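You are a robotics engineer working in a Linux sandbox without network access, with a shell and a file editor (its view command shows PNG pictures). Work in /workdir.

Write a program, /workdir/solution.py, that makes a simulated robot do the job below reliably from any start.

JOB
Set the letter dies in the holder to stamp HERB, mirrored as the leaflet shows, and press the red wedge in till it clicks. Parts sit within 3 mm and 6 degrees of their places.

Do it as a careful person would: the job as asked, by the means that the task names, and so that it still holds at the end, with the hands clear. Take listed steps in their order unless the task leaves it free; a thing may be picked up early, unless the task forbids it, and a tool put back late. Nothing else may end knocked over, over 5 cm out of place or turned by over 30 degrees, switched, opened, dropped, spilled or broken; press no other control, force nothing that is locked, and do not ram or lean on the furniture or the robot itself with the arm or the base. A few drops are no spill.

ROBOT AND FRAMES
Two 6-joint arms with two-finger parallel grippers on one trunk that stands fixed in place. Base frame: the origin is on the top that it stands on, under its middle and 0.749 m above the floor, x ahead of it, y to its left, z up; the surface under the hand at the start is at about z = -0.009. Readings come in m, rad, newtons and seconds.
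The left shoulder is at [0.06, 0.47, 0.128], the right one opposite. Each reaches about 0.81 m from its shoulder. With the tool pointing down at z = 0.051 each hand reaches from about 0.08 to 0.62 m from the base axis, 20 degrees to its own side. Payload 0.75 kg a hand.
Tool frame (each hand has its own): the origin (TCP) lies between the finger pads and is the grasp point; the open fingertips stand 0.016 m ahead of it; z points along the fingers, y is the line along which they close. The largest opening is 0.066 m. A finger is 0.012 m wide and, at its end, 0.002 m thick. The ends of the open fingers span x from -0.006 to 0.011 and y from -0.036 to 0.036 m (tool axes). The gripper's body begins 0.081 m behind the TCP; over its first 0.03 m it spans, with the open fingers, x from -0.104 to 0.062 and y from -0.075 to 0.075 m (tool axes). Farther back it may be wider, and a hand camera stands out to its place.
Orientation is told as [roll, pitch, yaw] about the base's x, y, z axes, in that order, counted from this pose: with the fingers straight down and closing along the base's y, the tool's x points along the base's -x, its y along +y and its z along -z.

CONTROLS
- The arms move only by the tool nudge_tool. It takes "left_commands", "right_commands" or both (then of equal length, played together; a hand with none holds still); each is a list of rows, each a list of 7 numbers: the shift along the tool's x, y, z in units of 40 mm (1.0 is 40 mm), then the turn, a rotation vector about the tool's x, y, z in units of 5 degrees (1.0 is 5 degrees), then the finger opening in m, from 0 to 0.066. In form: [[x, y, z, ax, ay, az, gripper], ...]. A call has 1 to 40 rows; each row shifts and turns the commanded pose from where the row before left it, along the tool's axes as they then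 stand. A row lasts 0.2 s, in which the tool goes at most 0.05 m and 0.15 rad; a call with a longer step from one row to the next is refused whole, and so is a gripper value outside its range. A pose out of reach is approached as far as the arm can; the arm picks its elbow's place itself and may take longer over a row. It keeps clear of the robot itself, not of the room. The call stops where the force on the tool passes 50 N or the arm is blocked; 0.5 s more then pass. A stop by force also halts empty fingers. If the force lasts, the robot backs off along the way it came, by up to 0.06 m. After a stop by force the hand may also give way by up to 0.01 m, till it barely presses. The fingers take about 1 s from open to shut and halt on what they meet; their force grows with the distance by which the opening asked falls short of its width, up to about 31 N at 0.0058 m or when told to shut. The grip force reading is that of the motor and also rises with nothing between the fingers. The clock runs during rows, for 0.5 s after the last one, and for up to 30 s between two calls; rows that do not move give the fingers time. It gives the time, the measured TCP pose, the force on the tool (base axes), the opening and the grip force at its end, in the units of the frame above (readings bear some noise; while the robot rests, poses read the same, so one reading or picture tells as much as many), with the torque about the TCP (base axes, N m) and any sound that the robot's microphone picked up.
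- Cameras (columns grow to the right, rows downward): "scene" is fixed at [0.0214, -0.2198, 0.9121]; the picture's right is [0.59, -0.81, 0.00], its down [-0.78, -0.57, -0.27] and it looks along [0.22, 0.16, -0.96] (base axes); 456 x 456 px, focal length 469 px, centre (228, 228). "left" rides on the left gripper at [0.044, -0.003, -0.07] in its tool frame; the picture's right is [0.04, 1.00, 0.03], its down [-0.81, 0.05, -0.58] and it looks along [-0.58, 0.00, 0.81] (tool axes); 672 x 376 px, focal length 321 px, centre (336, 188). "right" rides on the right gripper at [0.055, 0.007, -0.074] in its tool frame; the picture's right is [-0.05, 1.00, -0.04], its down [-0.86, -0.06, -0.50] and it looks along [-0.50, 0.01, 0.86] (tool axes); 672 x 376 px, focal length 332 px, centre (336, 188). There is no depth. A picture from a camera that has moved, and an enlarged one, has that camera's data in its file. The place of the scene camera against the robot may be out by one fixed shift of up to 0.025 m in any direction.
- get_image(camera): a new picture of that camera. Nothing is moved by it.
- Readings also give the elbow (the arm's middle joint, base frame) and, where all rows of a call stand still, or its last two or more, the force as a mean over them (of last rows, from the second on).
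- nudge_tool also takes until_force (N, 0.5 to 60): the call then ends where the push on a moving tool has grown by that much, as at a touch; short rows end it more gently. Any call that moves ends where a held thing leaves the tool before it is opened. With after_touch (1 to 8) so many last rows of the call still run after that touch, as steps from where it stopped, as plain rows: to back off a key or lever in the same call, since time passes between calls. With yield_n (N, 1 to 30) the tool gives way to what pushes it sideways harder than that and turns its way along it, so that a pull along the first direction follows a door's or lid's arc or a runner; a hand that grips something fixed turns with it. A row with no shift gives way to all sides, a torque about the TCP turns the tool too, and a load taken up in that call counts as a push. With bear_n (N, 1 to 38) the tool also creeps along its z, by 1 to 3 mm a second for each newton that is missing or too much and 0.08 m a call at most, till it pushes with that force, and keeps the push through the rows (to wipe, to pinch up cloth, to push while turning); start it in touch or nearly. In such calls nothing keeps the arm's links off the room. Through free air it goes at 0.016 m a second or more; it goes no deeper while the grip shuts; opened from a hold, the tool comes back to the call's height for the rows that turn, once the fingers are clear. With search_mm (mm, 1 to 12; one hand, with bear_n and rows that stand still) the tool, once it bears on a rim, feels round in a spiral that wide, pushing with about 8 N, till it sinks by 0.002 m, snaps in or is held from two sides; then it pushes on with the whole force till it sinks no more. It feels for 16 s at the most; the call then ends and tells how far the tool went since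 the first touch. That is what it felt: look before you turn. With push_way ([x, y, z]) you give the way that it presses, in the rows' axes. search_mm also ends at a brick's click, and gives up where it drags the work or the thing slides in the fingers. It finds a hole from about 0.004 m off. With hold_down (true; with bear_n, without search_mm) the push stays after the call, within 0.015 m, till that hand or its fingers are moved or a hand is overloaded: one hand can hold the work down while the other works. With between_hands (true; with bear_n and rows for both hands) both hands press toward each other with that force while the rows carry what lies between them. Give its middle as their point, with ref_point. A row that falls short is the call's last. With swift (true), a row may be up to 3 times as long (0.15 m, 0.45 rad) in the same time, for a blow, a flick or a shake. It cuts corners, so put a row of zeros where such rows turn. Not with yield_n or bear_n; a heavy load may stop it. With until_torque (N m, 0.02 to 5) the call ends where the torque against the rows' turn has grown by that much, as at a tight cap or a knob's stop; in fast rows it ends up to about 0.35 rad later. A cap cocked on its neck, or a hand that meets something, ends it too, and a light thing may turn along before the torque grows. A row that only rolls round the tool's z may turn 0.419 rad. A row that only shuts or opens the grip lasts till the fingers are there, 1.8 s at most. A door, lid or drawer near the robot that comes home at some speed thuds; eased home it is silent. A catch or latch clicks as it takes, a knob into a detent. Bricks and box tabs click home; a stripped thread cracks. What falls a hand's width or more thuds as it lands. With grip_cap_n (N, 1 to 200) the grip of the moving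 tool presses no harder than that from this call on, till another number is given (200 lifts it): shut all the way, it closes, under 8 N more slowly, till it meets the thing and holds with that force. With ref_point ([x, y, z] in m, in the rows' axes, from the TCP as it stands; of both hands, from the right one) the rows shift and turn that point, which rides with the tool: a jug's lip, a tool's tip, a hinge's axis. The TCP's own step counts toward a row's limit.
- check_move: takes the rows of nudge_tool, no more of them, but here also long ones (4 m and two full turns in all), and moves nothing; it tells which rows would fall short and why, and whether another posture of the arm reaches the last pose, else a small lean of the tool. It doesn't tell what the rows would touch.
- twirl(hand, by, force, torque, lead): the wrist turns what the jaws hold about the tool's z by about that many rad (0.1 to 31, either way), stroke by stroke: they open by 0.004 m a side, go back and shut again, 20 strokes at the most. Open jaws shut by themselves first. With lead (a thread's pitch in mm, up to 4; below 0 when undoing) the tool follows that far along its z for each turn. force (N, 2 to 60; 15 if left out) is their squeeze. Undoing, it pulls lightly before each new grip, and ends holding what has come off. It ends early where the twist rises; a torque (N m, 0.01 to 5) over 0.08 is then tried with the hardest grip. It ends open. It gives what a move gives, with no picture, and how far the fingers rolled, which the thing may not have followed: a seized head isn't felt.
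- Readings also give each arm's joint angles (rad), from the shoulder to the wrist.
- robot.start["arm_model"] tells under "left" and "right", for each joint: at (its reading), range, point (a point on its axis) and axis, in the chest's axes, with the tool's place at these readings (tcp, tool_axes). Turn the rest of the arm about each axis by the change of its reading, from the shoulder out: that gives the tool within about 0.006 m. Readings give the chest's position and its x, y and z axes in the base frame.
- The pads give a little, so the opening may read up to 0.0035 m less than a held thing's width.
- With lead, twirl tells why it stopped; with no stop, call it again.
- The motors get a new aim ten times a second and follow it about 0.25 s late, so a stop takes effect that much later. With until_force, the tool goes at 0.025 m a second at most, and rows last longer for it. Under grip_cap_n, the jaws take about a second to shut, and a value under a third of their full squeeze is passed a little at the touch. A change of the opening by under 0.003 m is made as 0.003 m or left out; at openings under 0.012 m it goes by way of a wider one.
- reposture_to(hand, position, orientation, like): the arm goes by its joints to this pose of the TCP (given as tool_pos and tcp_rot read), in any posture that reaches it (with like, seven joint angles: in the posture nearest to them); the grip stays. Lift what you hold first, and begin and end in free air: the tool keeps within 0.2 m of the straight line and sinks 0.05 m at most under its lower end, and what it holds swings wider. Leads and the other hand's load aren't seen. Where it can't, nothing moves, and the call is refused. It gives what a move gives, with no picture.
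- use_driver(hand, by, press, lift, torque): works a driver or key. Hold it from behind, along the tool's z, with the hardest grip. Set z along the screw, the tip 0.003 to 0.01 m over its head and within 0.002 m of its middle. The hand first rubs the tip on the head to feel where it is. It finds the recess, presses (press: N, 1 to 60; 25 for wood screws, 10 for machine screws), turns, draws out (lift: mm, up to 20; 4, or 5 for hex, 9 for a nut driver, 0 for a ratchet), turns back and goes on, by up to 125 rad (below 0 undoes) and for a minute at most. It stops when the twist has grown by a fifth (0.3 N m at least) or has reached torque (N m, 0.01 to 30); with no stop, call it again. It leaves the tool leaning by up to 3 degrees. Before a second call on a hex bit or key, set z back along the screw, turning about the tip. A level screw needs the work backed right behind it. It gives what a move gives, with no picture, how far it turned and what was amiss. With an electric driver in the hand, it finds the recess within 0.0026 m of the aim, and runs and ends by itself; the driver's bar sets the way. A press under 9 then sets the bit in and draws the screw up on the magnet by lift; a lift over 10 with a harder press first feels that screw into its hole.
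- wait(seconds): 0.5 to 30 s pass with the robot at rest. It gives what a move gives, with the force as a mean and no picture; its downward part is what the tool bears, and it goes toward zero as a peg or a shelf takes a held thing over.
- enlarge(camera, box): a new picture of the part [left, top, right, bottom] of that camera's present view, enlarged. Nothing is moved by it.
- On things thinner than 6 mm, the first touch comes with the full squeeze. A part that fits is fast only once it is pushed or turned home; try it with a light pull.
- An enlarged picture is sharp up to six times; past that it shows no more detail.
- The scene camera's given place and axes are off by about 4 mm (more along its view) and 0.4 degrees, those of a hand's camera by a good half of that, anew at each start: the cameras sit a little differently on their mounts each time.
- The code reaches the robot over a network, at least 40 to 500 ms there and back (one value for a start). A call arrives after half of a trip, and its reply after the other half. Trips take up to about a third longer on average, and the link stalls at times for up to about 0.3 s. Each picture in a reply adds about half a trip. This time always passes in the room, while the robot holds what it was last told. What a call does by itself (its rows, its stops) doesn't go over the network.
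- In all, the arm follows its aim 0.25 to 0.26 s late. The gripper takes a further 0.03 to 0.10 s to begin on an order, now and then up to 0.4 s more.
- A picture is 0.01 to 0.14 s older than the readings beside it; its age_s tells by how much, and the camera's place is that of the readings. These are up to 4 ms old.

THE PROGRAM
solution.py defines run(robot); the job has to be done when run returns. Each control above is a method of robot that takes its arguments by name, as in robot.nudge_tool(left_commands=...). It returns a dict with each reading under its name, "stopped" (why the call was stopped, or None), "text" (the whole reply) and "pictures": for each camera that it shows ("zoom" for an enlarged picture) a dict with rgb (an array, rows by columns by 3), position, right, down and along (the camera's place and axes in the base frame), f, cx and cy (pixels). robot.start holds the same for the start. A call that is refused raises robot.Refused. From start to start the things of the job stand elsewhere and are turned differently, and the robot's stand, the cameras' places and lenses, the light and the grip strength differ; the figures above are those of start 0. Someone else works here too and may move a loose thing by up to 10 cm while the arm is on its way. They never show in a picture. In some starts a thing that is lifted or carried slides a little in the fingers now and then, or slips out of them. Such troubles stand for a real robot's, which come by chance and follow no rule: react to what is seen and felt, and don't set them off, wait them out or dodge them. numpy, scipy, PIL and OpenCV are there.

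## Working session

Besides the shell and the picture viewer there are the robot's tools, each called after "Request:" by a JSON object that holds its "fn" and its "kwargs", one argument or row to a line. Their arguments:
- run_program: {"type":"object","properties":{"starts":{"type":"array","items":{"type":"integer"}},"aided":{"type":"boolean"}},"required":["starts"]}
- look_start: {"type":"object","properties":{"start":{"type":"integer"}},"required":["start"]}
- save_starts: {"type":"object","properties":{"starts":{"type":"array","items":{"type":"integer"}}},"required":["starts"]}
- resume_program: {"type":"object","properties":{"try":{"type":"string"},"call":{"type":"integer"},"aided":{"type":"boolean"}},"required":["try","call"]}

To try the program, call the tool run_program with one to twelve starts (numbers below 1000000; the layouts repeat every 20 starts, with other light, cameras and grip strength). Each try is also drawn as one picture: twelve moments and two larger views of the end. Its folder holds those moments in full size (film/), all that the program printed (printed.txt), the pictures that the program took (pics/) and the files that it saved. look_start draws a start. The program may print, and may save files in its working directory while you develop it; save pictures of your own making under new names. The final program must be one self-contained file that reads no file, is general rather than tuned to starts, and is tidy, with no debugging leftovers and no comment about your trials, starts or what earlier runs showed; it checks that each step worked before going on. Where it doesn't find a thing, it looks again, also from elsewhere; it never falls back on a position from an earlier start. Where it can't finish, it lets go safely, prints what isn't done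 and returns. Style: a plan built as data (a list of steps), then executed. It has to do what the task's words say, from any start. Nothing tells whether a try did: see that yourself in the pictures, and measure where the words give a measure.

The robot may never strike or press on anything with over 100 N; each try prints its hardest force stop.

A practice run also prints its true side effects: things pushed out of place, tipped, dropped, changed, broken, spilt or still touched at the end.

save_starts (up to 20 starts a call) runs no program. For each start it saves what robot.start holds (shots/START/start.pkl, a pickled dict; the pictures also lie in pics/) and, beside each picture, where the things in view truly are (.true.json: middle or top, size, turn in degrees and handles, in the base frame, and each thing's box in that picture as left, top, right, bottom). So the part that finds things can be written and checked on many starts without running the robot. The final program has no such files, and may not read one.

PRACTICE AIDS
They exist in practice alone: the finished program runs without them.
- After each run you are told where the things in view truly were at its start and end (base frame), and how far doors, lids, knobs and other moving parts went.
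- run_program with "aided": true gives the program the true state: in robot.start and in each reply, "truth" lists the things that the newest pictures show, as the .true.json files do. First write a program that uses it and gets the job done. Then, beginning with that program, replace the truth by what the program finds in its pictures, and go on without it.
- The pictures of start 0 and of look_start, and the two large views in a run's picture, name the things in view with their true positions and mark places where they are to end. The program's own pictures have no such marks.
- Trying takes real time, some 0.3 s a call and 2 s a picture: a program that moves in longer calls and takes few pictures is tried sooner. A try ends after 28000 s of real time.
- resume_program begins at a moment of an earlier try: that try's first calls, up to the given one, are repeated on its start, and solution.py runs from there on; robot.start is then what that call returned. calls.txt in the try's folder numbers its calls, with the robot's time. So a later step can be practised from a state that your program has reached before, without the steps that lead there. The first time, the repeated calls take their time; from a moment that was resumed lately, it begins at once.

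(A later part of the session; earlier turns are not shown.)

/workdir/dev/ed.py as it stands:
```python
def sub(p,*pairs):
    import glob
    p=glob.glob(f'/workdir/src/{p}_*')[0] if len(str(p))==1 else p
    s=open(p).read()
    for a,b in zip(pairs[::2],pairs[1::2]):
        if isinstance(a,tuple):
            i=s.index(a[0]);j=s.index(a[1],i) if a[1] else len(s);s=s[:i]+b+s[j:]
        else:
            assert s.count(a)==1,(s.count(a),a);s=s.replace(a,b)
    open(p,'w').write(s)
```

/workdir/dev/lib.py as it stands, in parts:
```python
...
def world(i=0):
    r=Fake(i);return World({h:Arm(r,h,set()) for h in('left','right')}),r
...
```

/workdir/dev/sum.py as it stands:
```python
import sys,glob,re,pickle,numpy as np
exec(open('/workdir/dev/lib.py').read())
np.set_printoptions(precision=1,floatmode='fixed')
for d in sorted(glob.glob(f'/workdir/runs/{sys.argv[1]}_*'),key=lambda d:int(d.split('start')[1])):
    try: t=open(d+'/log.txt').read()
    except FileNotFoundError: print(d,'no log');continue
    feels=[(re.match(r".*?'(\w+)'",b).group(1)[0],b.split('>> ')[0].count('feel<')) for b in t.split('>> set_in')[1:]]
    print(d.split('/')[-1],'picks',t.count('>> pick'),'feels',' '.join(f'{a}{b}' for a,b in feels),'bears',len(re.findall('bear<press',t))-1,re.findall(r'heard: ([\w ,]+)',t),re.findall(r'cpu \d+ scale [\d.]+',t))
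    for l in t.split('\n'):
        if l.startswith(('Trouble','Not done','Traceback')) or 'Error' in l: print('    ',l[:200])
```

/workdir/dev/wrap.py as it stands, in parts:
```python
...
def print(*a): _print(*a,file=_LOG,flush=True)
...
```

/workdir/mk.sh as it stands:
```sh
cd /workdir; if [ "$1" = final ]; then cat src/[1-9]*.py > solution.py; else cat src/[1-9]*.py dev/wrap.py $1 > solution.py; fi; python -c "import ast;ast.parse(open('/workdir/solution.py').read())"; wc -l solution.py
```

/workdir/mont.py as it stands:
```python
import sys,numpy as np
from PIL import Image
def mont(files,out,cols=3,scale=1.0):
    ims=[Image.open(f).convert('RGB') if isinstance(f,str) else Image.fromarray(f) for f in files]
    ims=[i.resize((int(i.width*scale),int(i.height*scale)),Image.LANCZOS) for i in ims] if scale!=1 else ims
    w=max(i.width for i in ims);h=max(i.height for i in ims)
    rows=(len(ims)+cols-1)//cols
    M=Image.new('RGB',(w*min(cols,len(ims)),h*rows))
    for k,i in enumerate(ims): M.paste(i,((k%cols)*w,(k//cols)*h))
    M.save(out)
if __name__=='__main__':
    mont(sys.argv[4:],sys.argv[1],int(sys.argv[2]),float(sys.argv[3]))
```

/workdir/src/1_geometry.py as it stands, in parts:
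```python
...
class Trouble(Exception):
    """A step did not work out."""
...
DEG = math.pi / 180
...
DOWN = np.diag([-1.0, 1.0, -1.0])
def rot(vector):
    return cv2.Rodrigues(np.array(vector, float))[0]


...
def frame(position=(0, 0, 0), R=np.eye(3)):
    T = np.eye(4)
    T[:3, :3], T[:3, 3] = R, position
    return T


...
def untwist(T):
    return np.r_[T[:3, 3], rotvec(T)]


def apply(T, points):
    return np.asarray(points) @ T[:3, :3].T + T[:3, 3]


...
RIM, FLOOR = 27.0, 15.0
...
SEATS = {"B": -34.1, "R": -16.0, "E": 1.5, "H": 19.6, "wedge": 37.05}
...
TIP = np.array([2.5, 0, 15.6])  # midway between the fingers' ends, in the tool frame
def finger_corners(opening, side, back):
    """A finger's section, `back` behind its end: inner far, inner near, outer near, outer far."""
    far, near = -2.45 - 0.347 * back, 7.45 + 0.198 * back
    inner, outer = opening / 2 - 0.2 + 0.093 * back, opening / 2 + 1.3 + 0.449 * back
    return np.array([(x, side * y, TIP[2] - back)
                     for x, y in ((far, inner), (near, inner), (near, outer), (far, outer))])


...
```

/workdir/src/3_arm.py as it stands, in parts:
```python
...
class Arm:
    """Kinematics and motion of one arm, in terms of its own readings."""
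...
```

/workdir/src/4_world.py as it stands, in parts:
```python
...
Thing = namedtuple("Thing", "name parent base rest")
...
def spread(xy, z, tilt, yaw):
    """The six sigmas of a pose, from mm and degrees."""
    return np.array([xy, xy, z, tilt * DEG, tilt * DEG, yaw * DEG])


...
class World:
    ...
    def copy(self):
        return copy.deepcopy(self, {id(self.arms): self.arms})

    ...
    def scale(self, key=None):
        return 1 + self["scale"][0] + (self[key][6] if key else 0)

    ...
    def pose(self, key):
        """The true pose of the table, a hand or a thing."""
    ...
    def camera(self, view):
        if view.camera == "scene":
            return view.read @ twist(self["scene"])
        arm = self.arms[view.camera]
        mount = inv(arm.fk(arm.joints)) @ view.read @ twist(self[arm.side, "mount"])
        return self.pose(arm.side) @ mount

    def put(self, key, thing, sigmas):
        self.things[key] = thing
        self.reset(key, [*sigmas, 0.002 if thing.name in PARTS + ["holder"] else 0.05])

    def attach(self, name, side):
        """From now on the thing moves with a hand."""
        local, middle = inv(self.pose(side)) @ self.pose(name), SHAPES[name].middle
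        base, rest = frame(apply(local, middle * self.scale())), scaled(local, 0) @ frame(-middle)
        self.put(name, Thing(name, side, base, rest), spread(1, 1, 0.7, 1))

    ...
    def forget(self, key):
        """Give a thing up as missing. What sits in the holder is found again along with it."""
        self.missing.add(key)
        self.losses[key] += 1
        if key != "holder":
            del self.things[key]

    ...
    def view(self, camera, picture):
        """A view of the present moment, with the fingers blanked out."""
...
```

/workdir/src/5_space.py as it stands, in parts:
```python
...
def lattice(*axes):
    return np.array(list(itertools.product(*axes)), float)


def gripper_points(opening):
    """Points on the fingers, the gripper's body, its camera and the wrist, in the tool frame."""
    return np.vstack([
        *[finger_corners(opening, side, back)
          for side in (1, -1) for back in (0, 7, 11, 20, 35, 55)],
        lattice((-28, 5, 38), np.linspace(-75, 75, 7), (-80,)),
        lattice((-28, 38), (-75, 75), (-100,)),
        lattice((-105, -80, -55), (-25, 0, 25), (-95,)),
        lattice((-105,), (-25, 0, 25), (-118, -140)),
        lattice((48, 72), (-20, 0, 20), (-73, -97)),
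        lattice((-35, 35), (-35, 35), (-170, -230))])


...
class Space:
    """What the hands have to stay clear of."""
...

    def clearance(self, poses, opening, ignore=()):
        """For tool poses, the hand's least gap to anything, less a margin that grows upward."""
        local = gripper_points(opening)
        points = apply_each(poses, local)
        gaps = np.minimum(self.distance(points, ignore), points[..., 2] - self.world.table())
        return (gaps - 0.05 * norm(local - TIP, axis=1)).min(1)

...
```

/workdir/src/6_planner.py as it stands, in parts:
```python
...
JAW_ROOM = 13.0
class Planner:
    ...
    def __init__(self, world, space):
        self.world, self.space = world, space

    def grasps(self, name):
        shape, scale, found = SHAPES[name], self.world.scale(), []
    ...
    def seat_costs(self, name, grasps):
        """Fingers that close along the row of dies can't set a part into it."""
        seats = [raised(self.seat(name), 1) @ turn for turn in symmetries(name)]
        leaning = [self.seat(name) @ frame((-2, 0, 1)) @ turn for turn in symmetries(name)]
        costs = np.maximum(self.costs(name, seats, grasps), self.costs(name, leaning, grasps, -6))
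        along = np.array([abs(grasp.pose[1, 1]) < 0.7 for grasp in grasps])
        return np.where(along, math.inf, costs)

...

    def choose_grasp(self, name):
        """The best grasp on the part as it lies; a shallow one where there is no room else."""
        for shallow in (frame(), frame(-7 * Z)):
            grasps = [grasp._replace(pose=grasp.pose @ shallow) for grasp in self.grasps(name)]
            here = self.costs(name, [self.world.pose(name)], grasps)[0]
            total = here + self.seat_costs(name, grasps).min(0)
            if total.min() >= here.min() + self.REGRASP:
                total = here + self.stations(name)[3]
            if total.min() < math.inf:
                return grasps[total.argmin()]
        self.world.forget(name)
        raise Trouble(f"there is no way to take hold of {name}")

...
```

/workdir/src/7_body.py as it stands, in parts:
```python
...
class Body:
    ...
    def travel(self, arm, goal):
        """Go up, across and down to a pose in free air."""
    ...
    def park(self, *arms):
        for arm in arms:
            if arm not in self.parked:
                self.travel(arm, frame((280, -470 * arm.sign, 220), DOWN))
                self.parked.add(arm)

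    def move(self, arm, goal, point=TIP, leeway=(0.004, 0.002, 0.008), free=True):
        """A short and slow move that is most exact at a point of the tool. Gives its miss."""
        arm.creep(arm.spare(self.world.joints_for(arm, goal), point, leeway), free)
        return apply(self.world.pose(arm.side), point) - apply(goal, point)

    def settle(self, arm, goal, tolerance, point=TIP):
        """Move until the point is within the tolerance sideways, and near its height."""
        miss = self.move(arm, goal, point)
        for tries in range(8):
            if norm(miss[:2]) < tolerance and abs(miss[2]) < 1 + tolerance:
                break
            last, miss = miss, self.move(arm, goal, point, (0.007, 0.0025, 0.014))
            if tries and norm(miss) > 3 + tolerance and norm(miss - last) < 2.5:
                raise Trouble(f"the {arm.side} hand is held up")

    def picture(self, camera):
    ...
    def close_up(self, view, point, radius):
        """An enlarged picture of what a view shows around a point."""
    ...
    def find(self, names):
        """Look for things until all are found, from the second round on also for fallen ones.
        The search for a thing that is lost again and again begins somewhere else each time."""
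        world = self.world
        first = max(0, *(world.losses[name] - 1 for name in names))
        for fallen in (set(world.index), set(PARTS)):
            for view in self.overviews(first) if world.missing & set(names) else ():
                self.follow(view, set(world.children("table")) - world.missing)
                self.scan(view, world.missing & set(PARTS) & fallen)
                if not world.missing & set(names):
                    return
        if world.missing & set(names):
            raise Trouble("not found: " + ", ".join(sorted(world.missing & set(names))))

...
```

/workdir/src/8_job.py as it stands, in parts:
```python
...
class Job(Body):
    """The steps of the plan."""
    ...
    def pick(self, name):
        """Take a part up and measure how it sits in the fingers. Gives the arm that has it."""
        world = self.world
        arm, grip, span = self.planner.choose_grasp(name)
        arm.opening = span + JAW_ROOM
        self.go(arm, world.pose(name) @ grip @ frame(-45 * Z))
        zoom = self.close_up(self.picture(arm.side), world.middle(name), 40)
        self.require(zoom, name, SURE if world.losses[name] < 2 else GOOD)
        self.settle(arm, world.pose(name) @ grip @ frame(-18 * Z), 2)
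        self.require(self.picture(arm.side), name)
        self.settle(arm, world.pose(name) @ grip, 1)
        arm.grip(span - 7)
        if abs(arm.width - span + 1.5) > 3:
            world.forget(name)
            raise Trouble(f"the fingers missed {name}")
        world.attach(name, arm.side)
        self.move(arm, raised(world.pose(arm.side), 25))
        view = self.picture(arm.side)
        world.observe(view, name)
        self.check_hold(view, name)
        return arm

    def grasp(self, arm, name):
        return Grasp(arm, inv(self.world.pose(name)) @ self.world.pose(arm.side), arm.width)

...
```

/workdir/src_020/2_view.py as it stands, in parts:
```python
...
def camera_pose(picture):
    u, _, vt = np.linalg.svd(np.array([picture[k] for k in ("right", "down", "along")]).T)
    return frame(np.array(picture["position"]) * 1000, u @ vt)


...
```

```bash
cd /workdir && python dev/sum.py 026; grep -n -B9 "TROUBLE in \(pick\|set_in\|set_down\|press\)" runs/026_start100/log.txt | cut -c1-175 | head -60; tail -1 runs/026_start100/log.txt; grep "choose_" runs/026_start100/log.txt; ls runs/025_start100/pics/*.png | xargs -n1 basename | sed 's/.png//' | tr '\n' ' '; awk '{printf "%s%s ", $1, substr($4,1,1)}' runs/025_start100/calls.txt | tr ' ' '\n' | grep -v n | tr '\n' ' '
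```

```text
026_start100 picks 9 feels B6 R6 E6 H6 w5 bears 5 ['snap'] ['cpu 33 scale 0.937']
     Trouble: B is not where it should be
56-   25 fit l B 0.85 [ 0.3  0.6 -1.0  0.3 -0.1  0.3] 
57-   25 fit l R 0.85 [ 0.1  0.1 -0.1  0.1 -0.0  0.3] 
58-   25 fit l wedge 0.80 [-0.7 -0.2 -0.3  0.2  0.2  0.0] 
59->> insert ['B']
60->> pick ['B']
61-  = choose_grasp right y[ 0.0 -1.0  0.0] z[ 0.3  0.0 -1.0]
62-26 l travel<park 25 F [ 0.3 -1.6 -5.0] w66.0   [273.7 469.8 205.4] 
63-27 r travel<pick 24 F [-0.1  0.9  3.3] w39.1   [395.9 -12.8  53.3] 
64-   29 fit r B -0.42 [-5.4 -4.4 -0.9 -0.5  0.3 -0.0] 
65:!! TROUBLE in pick B is not where it should be
cpu 33 scale 0.937 [array([-0.6, -0.2,  0.1,  0.8,  1.0,  0.9]), array([ 0.8,  0.0,  0.4, -0.9, -1.6, -2.6])]
  = choose_grasp right y[ 0.0 -1.0  0.0] z[ 0.3  0.0 -1.0]
  = choose_grasp right y[1.0 0.0 0.0] z[ 0.0 -0.5 -0.9]
  = choose_target table [165.0  45.0  -9.5] up[0.0 0.0 1.0]
  = choose_grasp right y[ 0.0 -1.0  0.0] z[ 0.0  0.0 -1.0]
  = choose_target seat [272.6 -40.8   4.7] up[-0.0 -0.0  1.0]
  = choose_grasp right y[ 0.0 -1.0  0.0] z[-0.3  0.0 -1.0]
  = choose_target seat [272.1 -57.8   4.6] up[-0.0 -0.0  1.0]
  = choose_grasp right y[0.0 1.0 0.0] z[-0.3  0.0 -1.0]
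  = choose_target seat [271.9 -74.7   4.4] up[-0.0  0.0  1.0]
  = choose_grasp right y[ 0.0 -1.0  0.0] z[ 0.0  0.0 -1.0]
  = choose_target seat [271.5 -91.8   4.4] up[ 0.0 -0.0  1.0]
  = choose_grasp right y[0.0 0.0 1.0] z[-1.0 -0.0  0.0]
  = choose_target table [ 191.4 -120.0   -2.8] up[1.0 0.0 0.0]
  = choose_grasp right y[0.0 1.0 0.0] z[-0.7  0.0 -0.7]
  = choose_target table [120.0 -60.0  -8.9] up[0.0 0.0 1.0]
  = choose_grasp right y[ 0.0 -1.0  0.0] z[-0.3  0.0 -1.0]
  = choose_target seat [ 272.1 -107.2    4.7] up[0.0 0.0 1.0]
000_left 000_right 000_scene 004_scene 005_scene 006_zoom 007_zoom 008_zoom 009_zoom 010_zoom 012_zoom 013_zoom 014_zoom 015_zoom 016_zoom 018_zoom 019_zoom 022_right 025_right 030_left 033_left 038_right 039_zoom 041_right 051_right 054_right 059_right 069_right 074_right 077_right 078_zoom 080_right 085_right 088_right 091_right 101_right 105_right 108_right 109_zoom 111_right 116_right 118_right 122_right 131_right 136_right 140_right 141_zoom 143_right 149_right 152_right 156_right 165_right 169_right 172_right 173_zoom 175_right 176_zoom 178_right 179_zoom 182_right 186_right 188_right 197_right 198_zoom 200_right 209_right 210_zoom 214_right 224_right 225_zoom 230_right 239_right 240_zoom 250_right 259_right 260_zoom 266_right 275_right 276_zoom 282_right 291_right 292_zoom 302_right 303_zoom 312_right 313_zoom 323_right 324_zoom 328_scene 329_zoom 330_zoom 331_zoom 333_right 334_zoom 336_right 337_zoom 340_left 341_zoom 346_right 347_zoom 351_right 352_zoom 353_zoom 356_left 357_zoom 361_right 362_zoom 363_zoom 364_zoom 367_left 368_zoom 371_right 372_zoom 373_zoom 374_zoom 378_left 381_right 382_zoom 383_zoom 385_right 386_zoom 388_right 389_zoom 399_right 407_right 408_zoom 417_right 418_zoom 422_right 3g 4g 5e 6e 7e 8e 9e 10e 11e 12e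 13e 14e 15e 16e 18g 20g 23g 25g 28g 29e 31g 38g 40g 44g 52g 56g 58g 59e 61g 65g 67g 70g 78g 82g 84g 85e 87g 91g 93g 96g 104g 108g 111g 112e 114g 119g 122g 125g 133g 137g 139g 140e 142g 143e 145g 146e 148g 152g 154g 161g 162e 164g 172g 173e 177g 185g 186e 191g 199g 200e 209g 217g 218e 224g 232g 233e 239g 247g 248e 257g 258e 266g 267e 276g 277e 281g 282e 283e 284e 286g 287e 289g 290e 293g 294e 298g 299e 303g 304e 305e 308g 309e 312g 313e 314e 315e 318g 319e 322g 323e 324e 325e 328g 331g 332e 333e 335g 336e 338g 339e 348g 356g 357e 365g 366e 370g 
```

```bash
cd /workdir && python - <<'E'
import cv2,numpy as np
n=['169_right','172_right','175_right','178_right','182_right','186_right','188_right','197_right','200_right','209_right','214_right','224_right']
ims=[]
for k in n:
    im=cv2.resize(cv2.imread(f'runs/025_start100/pics/{k}.png'),(448,250));cv2.putText(im,k,(5,20),0,.6,(255,255,255),2);ims.append(im)
cv2.imwrite('pics/a.png',np.vstack([np.hstack(ims[i:i+3]) for i in range(0,12,3)]))
E
sed -n '140,200p' runs/025_start100/calls.txt | awk '{printf "%s:%s:%s ", $1,$2,substr($4,1,1)}'; cat runs/025_start100/pics/186_right.json | head -c 600
```

```text
140:317.8:e 141:321.5:n 142:322.1:g 143:322.9:e 144:328.9:n 145:329.4:g 146:330.2:e 147:333.1:n 148:333.6:g 149:336.1:n 150:338.3:n 151:341.2:n 152:341.8:g 153:347.9:n 154:348.5:g 155:351.4:n 156:353.3:n 157:355.3:n 158:357.2:n 159:360.2:n 160:370.1:n 161:370.6:g 162:371.4:e 163:374.4:n 164:375.1:g 165:377.7:n 166:380.1:n 167:382.3:n 168:384.9:n 169:387.6:n 170:393.6:n 171:402.1:n 172:402.6:g 173:403.4:e 174:406.0:n 175:407.9:n 176:409.6:n 177:410.4:g 178:413.6:n 179:415.5:n 180:417.6:n 181:420.3:n 182:423.2:n 183:429.2:n 184:437.6:n 185:438.2:g 186:439.1:e 187:441.9:n 188:444.0:n 189:446.0:n 190:447.8:n 191:448.5:g 192:451.7:n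 193:453.7:n 194:455.6:n 195:458.3:n 196:461.2:n 197:467.2:n 198:475.4:n 199:476.0:g 200:476.9:e {"position": [0.3397, -0.2291, 0.1114], "right": [-0.8027, 0.5964, 0.0056], "down": [0.4662, 0.6217, 0.6294], "along": [0.3719, 0.5078, -0.7771], "f": 312.7, "cx": 336.0, "cy": 188.0, "age_s": 0.031}
```

View /workdir/pics/a.png

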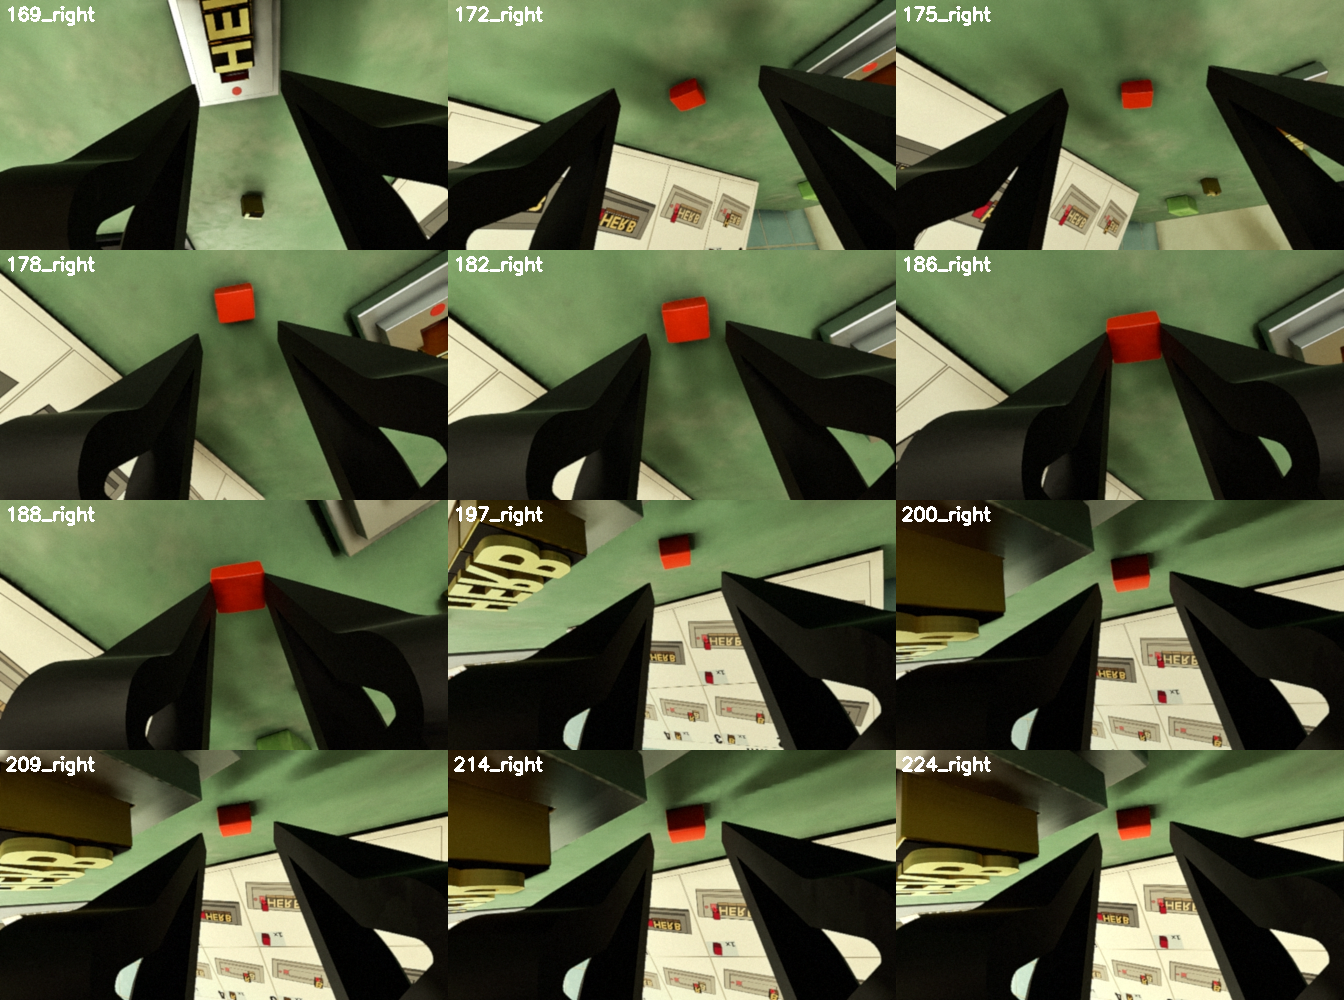

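```bash
cd /workdir && cat > dev/t7.py <<'E'
exec(open('/workdir/dev/lib.py').read())
L=pickle.load(open('/workdir/runs/026_start100/data.pkl','rb'))
class R: start=L['start']
a=Arm(R,'right',set());print('mount',a.mount[:3,3])
for k,h in (('197',(272,-71,-89.5)),('200',(272,-71,-89.5)),('209',(272,-71,-89.5)),('282',(306,-77,-110)),('399',(306,-77,-110)),('422',(306,-77,-110))):
    C=camera_pose(json.load(open(f'/workdir/runs/025_start100/pics/{k}_right.json')));T=C@inv(a.mount)
    Hd=frame((h[0],h[1],-9),rot(h[2]*DEG*Z))
    print(k,'cam',C[:3,3],'tool',T[:3,3],'z',T[:3,2],'y',T[:3,1])
    pts=np.array([(-43,-14,43),(-43,14,43),(-58,-28,27),(-58,28,27),(-70,-36,14),(30,-14,43)])*.937
    print(np.round(apply(inv(T)@Hd,pts)).tolist())
E
python dev/t7.py; ls runs/025_start100/film; ls runs/020_start35/film; ls pics | head -50
```

```text
mount [ 50.75   0.89 -72.73]
197 cam [242.6  28.3  60.3] tool [319.8  -12.71  45.3 ] z [ 0.63 -0.33 -0.7 ] y [0.46 0.89 0.  ]
[[42.0, -44.0, -23.0], [26.0, -32.0, -7.0], [66.0, -38.0, -25.0], [33.0, -14.0, 8.0], [83.0, -32.0, -25.0], [19.0, -105.0, -0.0]]
200 cam [259.7  15.4  37.5] tool [336.96 -25.31  21.98] z [ 0.63 -0.32 -0.71] y [0.46 0.89 0.  ]
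[[41.0, -41.0, -54.0], [25.0, -29.0, -38.0], [64.0, -34.0, -56.0], [32.0, -10.0, -24.0], [81.0, -28.0, -56.0], [18.0, -101.0, -32.0]]
209 cam [249.4  24.3  44.4] tool [325.83 -18.06  29.23] z [ 0.62 -0.34 -0.7 ] y [ 0.47  0.88 -0.01]
[[36.0, -43.0, -39.0], [20.0, -31.0, -23.0], [60.0, -37.0, -41.0], [27.0, -12.0, -9.0], [77.0, -31.0, -41.0], [14.0, -103.0, -15.0]]
282 cam [260.   14.8  35.2] tool [336.95 -26.62  20.04] z [ 0.63 -0.33 -0.7 ] y [ 0.46  0.89 -0.01]
[[8.0, -21.0, -24.0], [-10.0, -17.0, -5.0], [29.0, -9.0, -24.0], [-8.0, -2.0, 13.0], [44.0, 2.0, -22.0], [2.0, -89.0, -17.0]]
399 cam [344.8 -87.2 101.2] tool [365.92 -40.17  29.03] z [ 0.01  0.01 -1.  ] y [-0.92  0.38 -0.01]
[[17.0, 56.0, -3.0], [16.0, 30.0, -3.0], [4.0, 70.0, 12.0], [2.0, 18.0, 13.0], [-7.0, 78.0, 24.0], [86.0, 53.0, -4.0]]
422 cam [343.  -85.3 103.1] tool [363.96 -38.7   30.6 ] z [ 0.02 -0.   -1.  ] y [-0.93  0.37 -0.02]
[[17.0, 54.0, -2.0], [16.0, 28.0, -1.0], [4.0, 68.0, 13.0], [2.0, 15.0, 14.0], [-7.0, 76.0, 25.0], [86.0, 51.0, -2.0]]
00_0s.png
01_28s.png
02_68s.png
03_109s.png
04_161s.png
05_238s.png
06_297s.png
07_416s.png
08_581s.png
09_702s.png
10_836s.png
11_967s.png
00_0s.png
01_14s.png
02_37s.png
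03_73s.png
04_100s.png
05_119s.png
06_153s.png
07_190s.png
08_248s.png
09_327s.png
10_404s.png
11_490s.png
a.png
b.png
m0.png
m12.png
m18.png
m6.png
```

```bash
cd /workdir && cat > dev/x_hand.py <<'E'

def _run(robot):
    j=Job(robot);w=j.world;r,l=j.arms['right'],j.arms['left'];out=[]
    j.park(r,l)
    def snap(a,b):
        p=robot.get_image(camera=a.side)['pictures'][a.side];v=w.view(a.side,p)
        z=j.close_up(v,apply(w.pose(b.side),-95*Z),135)
        out.append((np.uint8(z.rgb),z.f,z.centre,inv(w.camera(z))@w.pose(b.side),b.width,b.side))
    for a,b in ((l,r),(r,l)):
        s=b.sign
        j.travel(a,frame((330,150*s,190),rot(-s*60*DEG*X)@rot(-s*90*DEG*Z)@DOWN))
        for yaw in (-90,0,90) if b is r else (-90,):
            j.travel(b,frame((330,-160*s,70),rot(s*yaw*DEG*Z)@DOWN));snap(a,b)
        j.park(a,b)
    pickle.dump(out,open('hand.pkl','wb'))
E
sh mk.sh dev/x_hand.py
```

```text
1648 solution.py
```

Request:
{"fn": "run_program", "kwargs": {
  "starts": [9],
  "aided": true
}}

```text
start 9: the program ran to its end; ended at 68 s after 20 calls; force stops 0; side effects: none; picture: runs/027_start9/film.png
truly, at the start (base frame, m): letter b die middle [0.167, -0.007, 0.01], turned -101.0 degrees; letter r die middle [0.339, 0.123, 0.01], turned -144.0 degrees; letter e die middle [0.268, 0.143, 0.01], turned -131.0 degrees; letter h die middle [0.408, -0.07, 0.01], turned -97.0 degrees; locking wedge middle [0.313, -0.112, 0.003], turned 135.0 degrees; letter s die middle [0.37, 0.183, 0.01], turned 121.0 degrees; die holder middle [0.283, -0.008, 0.009], turned -86.0 degrees; herb soap bar middle [0.469, 0.304, 0.014], turned -109.0 degrees; letter l die middle [0.297, -0.256, 0.01], turned -85.0 degrees; letter a die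 middle [0.223, 0.249, 0.008], turned -109.0 degrees; leaflet middle [0.621, 0.01, 0.137], turned -86.0 degrees
truly, at the end (base frame, m): letter b die middle [0.167, -0.007, 0.01], turned -101.0 degrees; letter r die middle [0.339, 0.123, 0.01], turned -144.0 degrees; letter e die middle [0.268, 0.143, 0.01], turned -131.0 degrees; letter h die middle [0.408, -0.07, 0.01], turned -97.0 degrees; locking wedge middle [0.313, -0.112, 0.003], turned 135.0 degrees; letter l die middle [0.297, -0.256, 0.01], turned -85.0 degrees; letter a die middle [0.223, 0.249, 0.008], turned -109.0 degrees; herb soap bar middle [0.469, 0.304, 0.014], turned -109.0 degrees; letter s die middle [0.37, 0.183, 0.01], turned 121.0 degrees
```

```bash
cd /workdir && sh mk.sh final; tail -5 runs/027_start9/log.txt | cut -c1-150; cat > dev/t8.py <<'E'
exec(open('/workdir/dev/lib.py').read())
ims=[]
for rgb,f,c,T,w,side in pickle.load(open('/workdir/runs/027_start9/hand.pkl','rb')):
    k=620/rgb.shape[0];im=np.uint8(255*(cv2.resize(rgb,None,fx=k,fy=k)/255.)**.5)
    P=gripper_points(w);p=apply(T,P);u=(p[:,:2]/p[:,2:]*f+c)*k
    for q,Q in zip(u,P): cv2.circle(im,tuple(np.int32(q)),3,(255,0,0) if Q[0]>40 else (0,255,255),-1)
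    m=im.shape[1]//2;ims.append(im[:,m-310:m+310]);print(side,inv(T)[:3,3],'px/mm',f*k/T[2,3])
cv2.imwrite('/workdir/pics/a.png',np.vstack([np.hstack(ims[:2]),np.hstack(ims[2:])])[...,::-1])
E
python dev/t8.py
```

```text
1559 solution.py
15 r travel 27 F [-1.0 -0.8 -2.0] w66.0   [ 330.9 -142.2  183.8] 
16 l travel 24 F [ 1.0 -0.7  2.1] w66.0   [330.5 158.3  57.6] 
19 r travel<park 27 F [ 1.1  0.4 -2.4] w66.0   [ 275.1 -469.2  208.1] 
20 l travel<park 24 F [ 2.2 -0.5 -0.9] w66.0   [274.5 468.6 208.4] 
cpu 1 scale 1.000 [array([-0.0,  0.0,  0.0,  0.0, -0.0, -0.0]), array([-0.0, -0.0, -0.0, -0.0, -0.0, -0.0])]
right [ 405.43   -5.62 -115.56] px/mm 2.3074078399263382
right [   7.65  403.87 -115.45] px/mm 2.3108899349767658
right [-404.79    8.04 -116.43] px/mm 2.3106184818478597
left [ 403.37    4.67 -112.94] px/mm 2.376434767841281
```

View /workdir/pics/a.png

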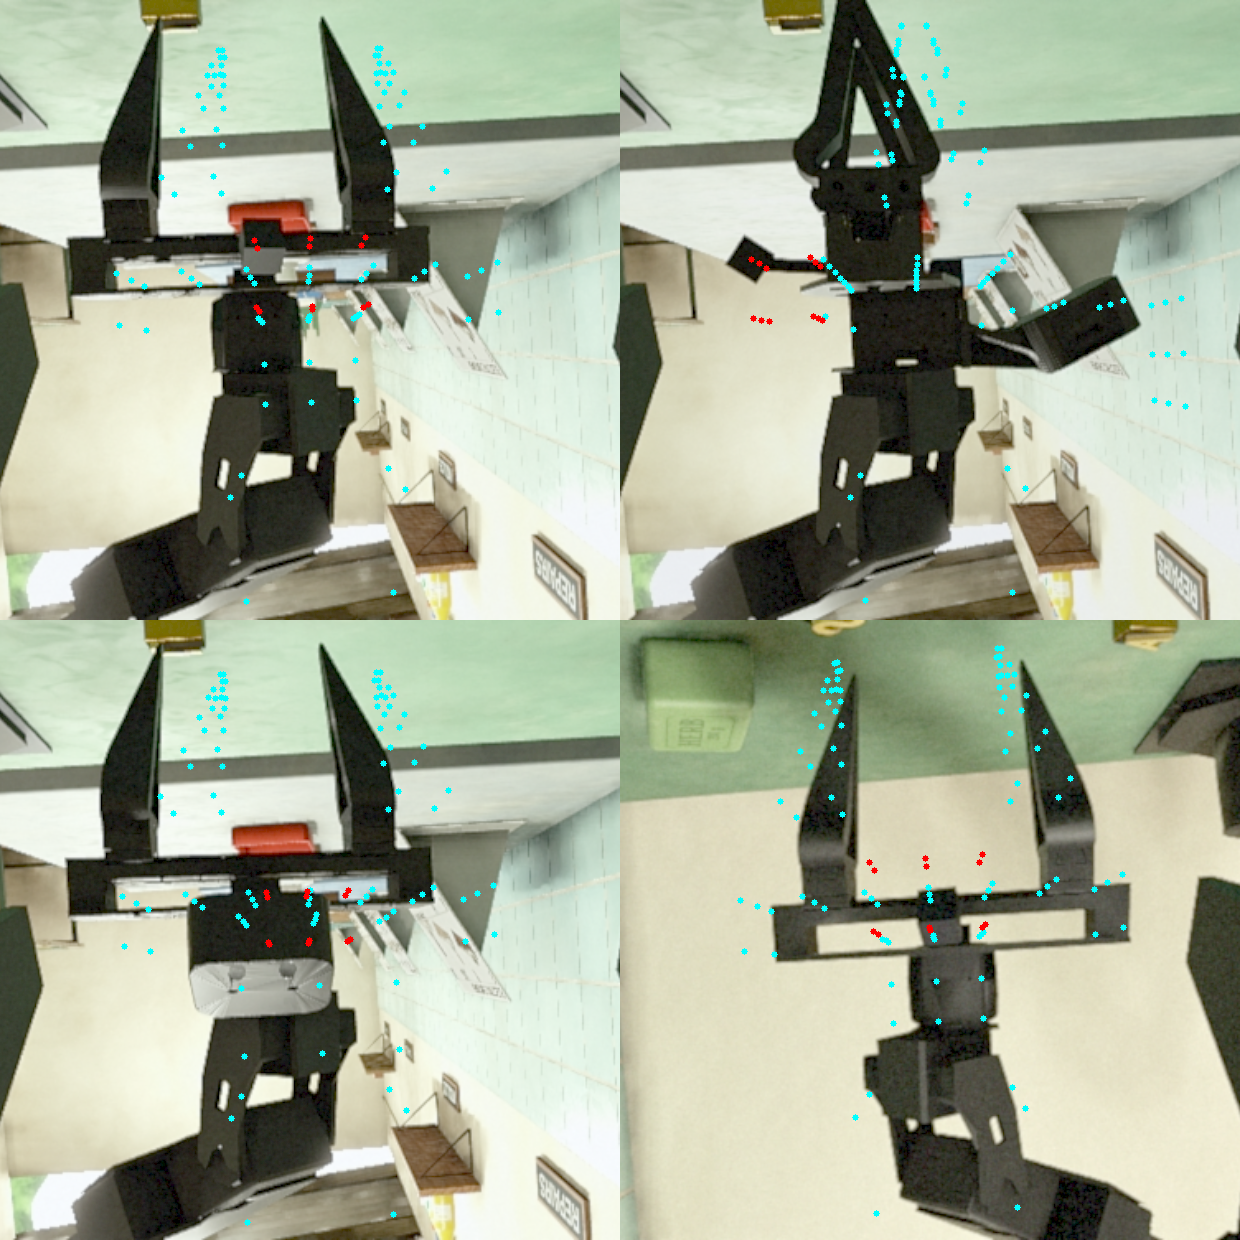

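```bash
cd /workdir && cat > dev/t9.py <<'E'
exec(open('/workdir/dev/lib.py').read())
w,r=world(0);w.x[w.index['scale']]=-.063;w.x[w.index['table']]=-3
w.put('holder',Thing('holder','table',frame((272,-71,0),rot(-89.5*DEG*Z)),frame()),spread(1,1,1,1))
for n in 'BREH': w.put(n,Thing(n,'holder',frame(SEATS[n]*w.scale()*X),frame(FLOOR*Z)),spread(1,1,1,1))
R=rot(-30*DEG*Z)@rot(-45*DEG*Y)@DOWN;T=frame((360,-30,-2.5),R)@frame(-TIP)
print(T[:3,2],T[:3,1],'clearance',Space(w).clearance(np.array([T@frame(-b*Z) for b in (0,9,18,45)]),31.7),len(gripper_points(30)))
E
python dev/t9.py; cat > /tmp/e.py <<'E'
exec(open('/workdir/dev/ed.py').read())
sub(5,("    return np.vstack([\n        *[finger_corners","        lattice((-35, 35)"),
'''    roots = [side * (opening / 2 + y) for side in (1, -1) for y in (0, 14, 28)]
    return np.vstack([
        *[finger_corners(opening, side, back)
          for side in (1, -1) for back in (0, 7, 11, 20, 31, 43, 55)],
        lattice((-28, 0, 28), roots, (-52, -65)),
        lattice((-28, -6, 16, 38), np.linspace(-75, 75, 9), (-80,)),
        lattice((-28, 38), (-75, -50, 50, 75), (-100, -118)),
        lattice((-105, -80, -55), (-25, 0, 25), (-95,)),
        lattice((-105,), (-25, 0, 25), (-118, -140)),
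        lattice((48, 72), (-20, 0, 20), (-73, -97, -118)),
''')
sub(6,'''        self.world, self.space = world, space
''','''        self.world, self.space = world, space
        self.failed = []  # tool poses of the grasps that were tried since the last good one
''',
'''            total = here + self.seat_costs(name, grasps).min(0)
''','''            here += [3 * self.failures(self.world.pose(name) @ grasp.pose) for grasp in grasps]
            total = here + self.seat_costs(name, grasps).min(0)
''',
'''    def choose_grasp(self, name):
''','''    def failures(self, tool):
        offsets = [untwist(inv(tool) @ other) for other in self.failed]
        return sum(norm(offset[:3]) < 20 and norm(offset[3:]) < 0.4 for offset in offsets)

    def choose_grasp(self, name):
''')
sub(7,'''        miss = self.move(arm, goal, point)
        for tries''','''        learnt = arm.drift.copy(), arm.slack.copy()
        miss = self.move(arm, goal, point)
        for tries''',
'''                raise Trouble(f"the {arm.side} hand is held up")
''','''                arm.drift, arm.slack = learnt
                self.world.forget("holder")  # the hand may have pushed it
                raise Trouble(f"the {arm.side} hand is held up")
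''',
"first = max(0, *(world.losses[name] - 1 for name in names))",
"first = max([0] + [world.losses[name] - 1 for name in world.missing & set(names)])")
sub(8,'''        arm.opening = span + JAW_ROOM
''','''        self.planner.failed.append(world.pose(name) @ grip)
        arm.opening = span + JAW_ROOM
''',
'''        world.attach(name, arm.side)
''','''        self.planner.failed.clear()
        world.attach(name, arm.side)
''')
E
python /tmp/e.py && python dev/t9.py && sh mk.sh
```

```text
[ 0.61 -0.35 -0.71] [0.5  0.87 0.  ] clearance [ 2.11  2.63  3.31 13.67] 108
[ 0.61 -0.35 -0.71] [0.5  0.87 0.  ] clearance [-6.09 -1.88  3.31 13.46] 185
1646 solution.py
```

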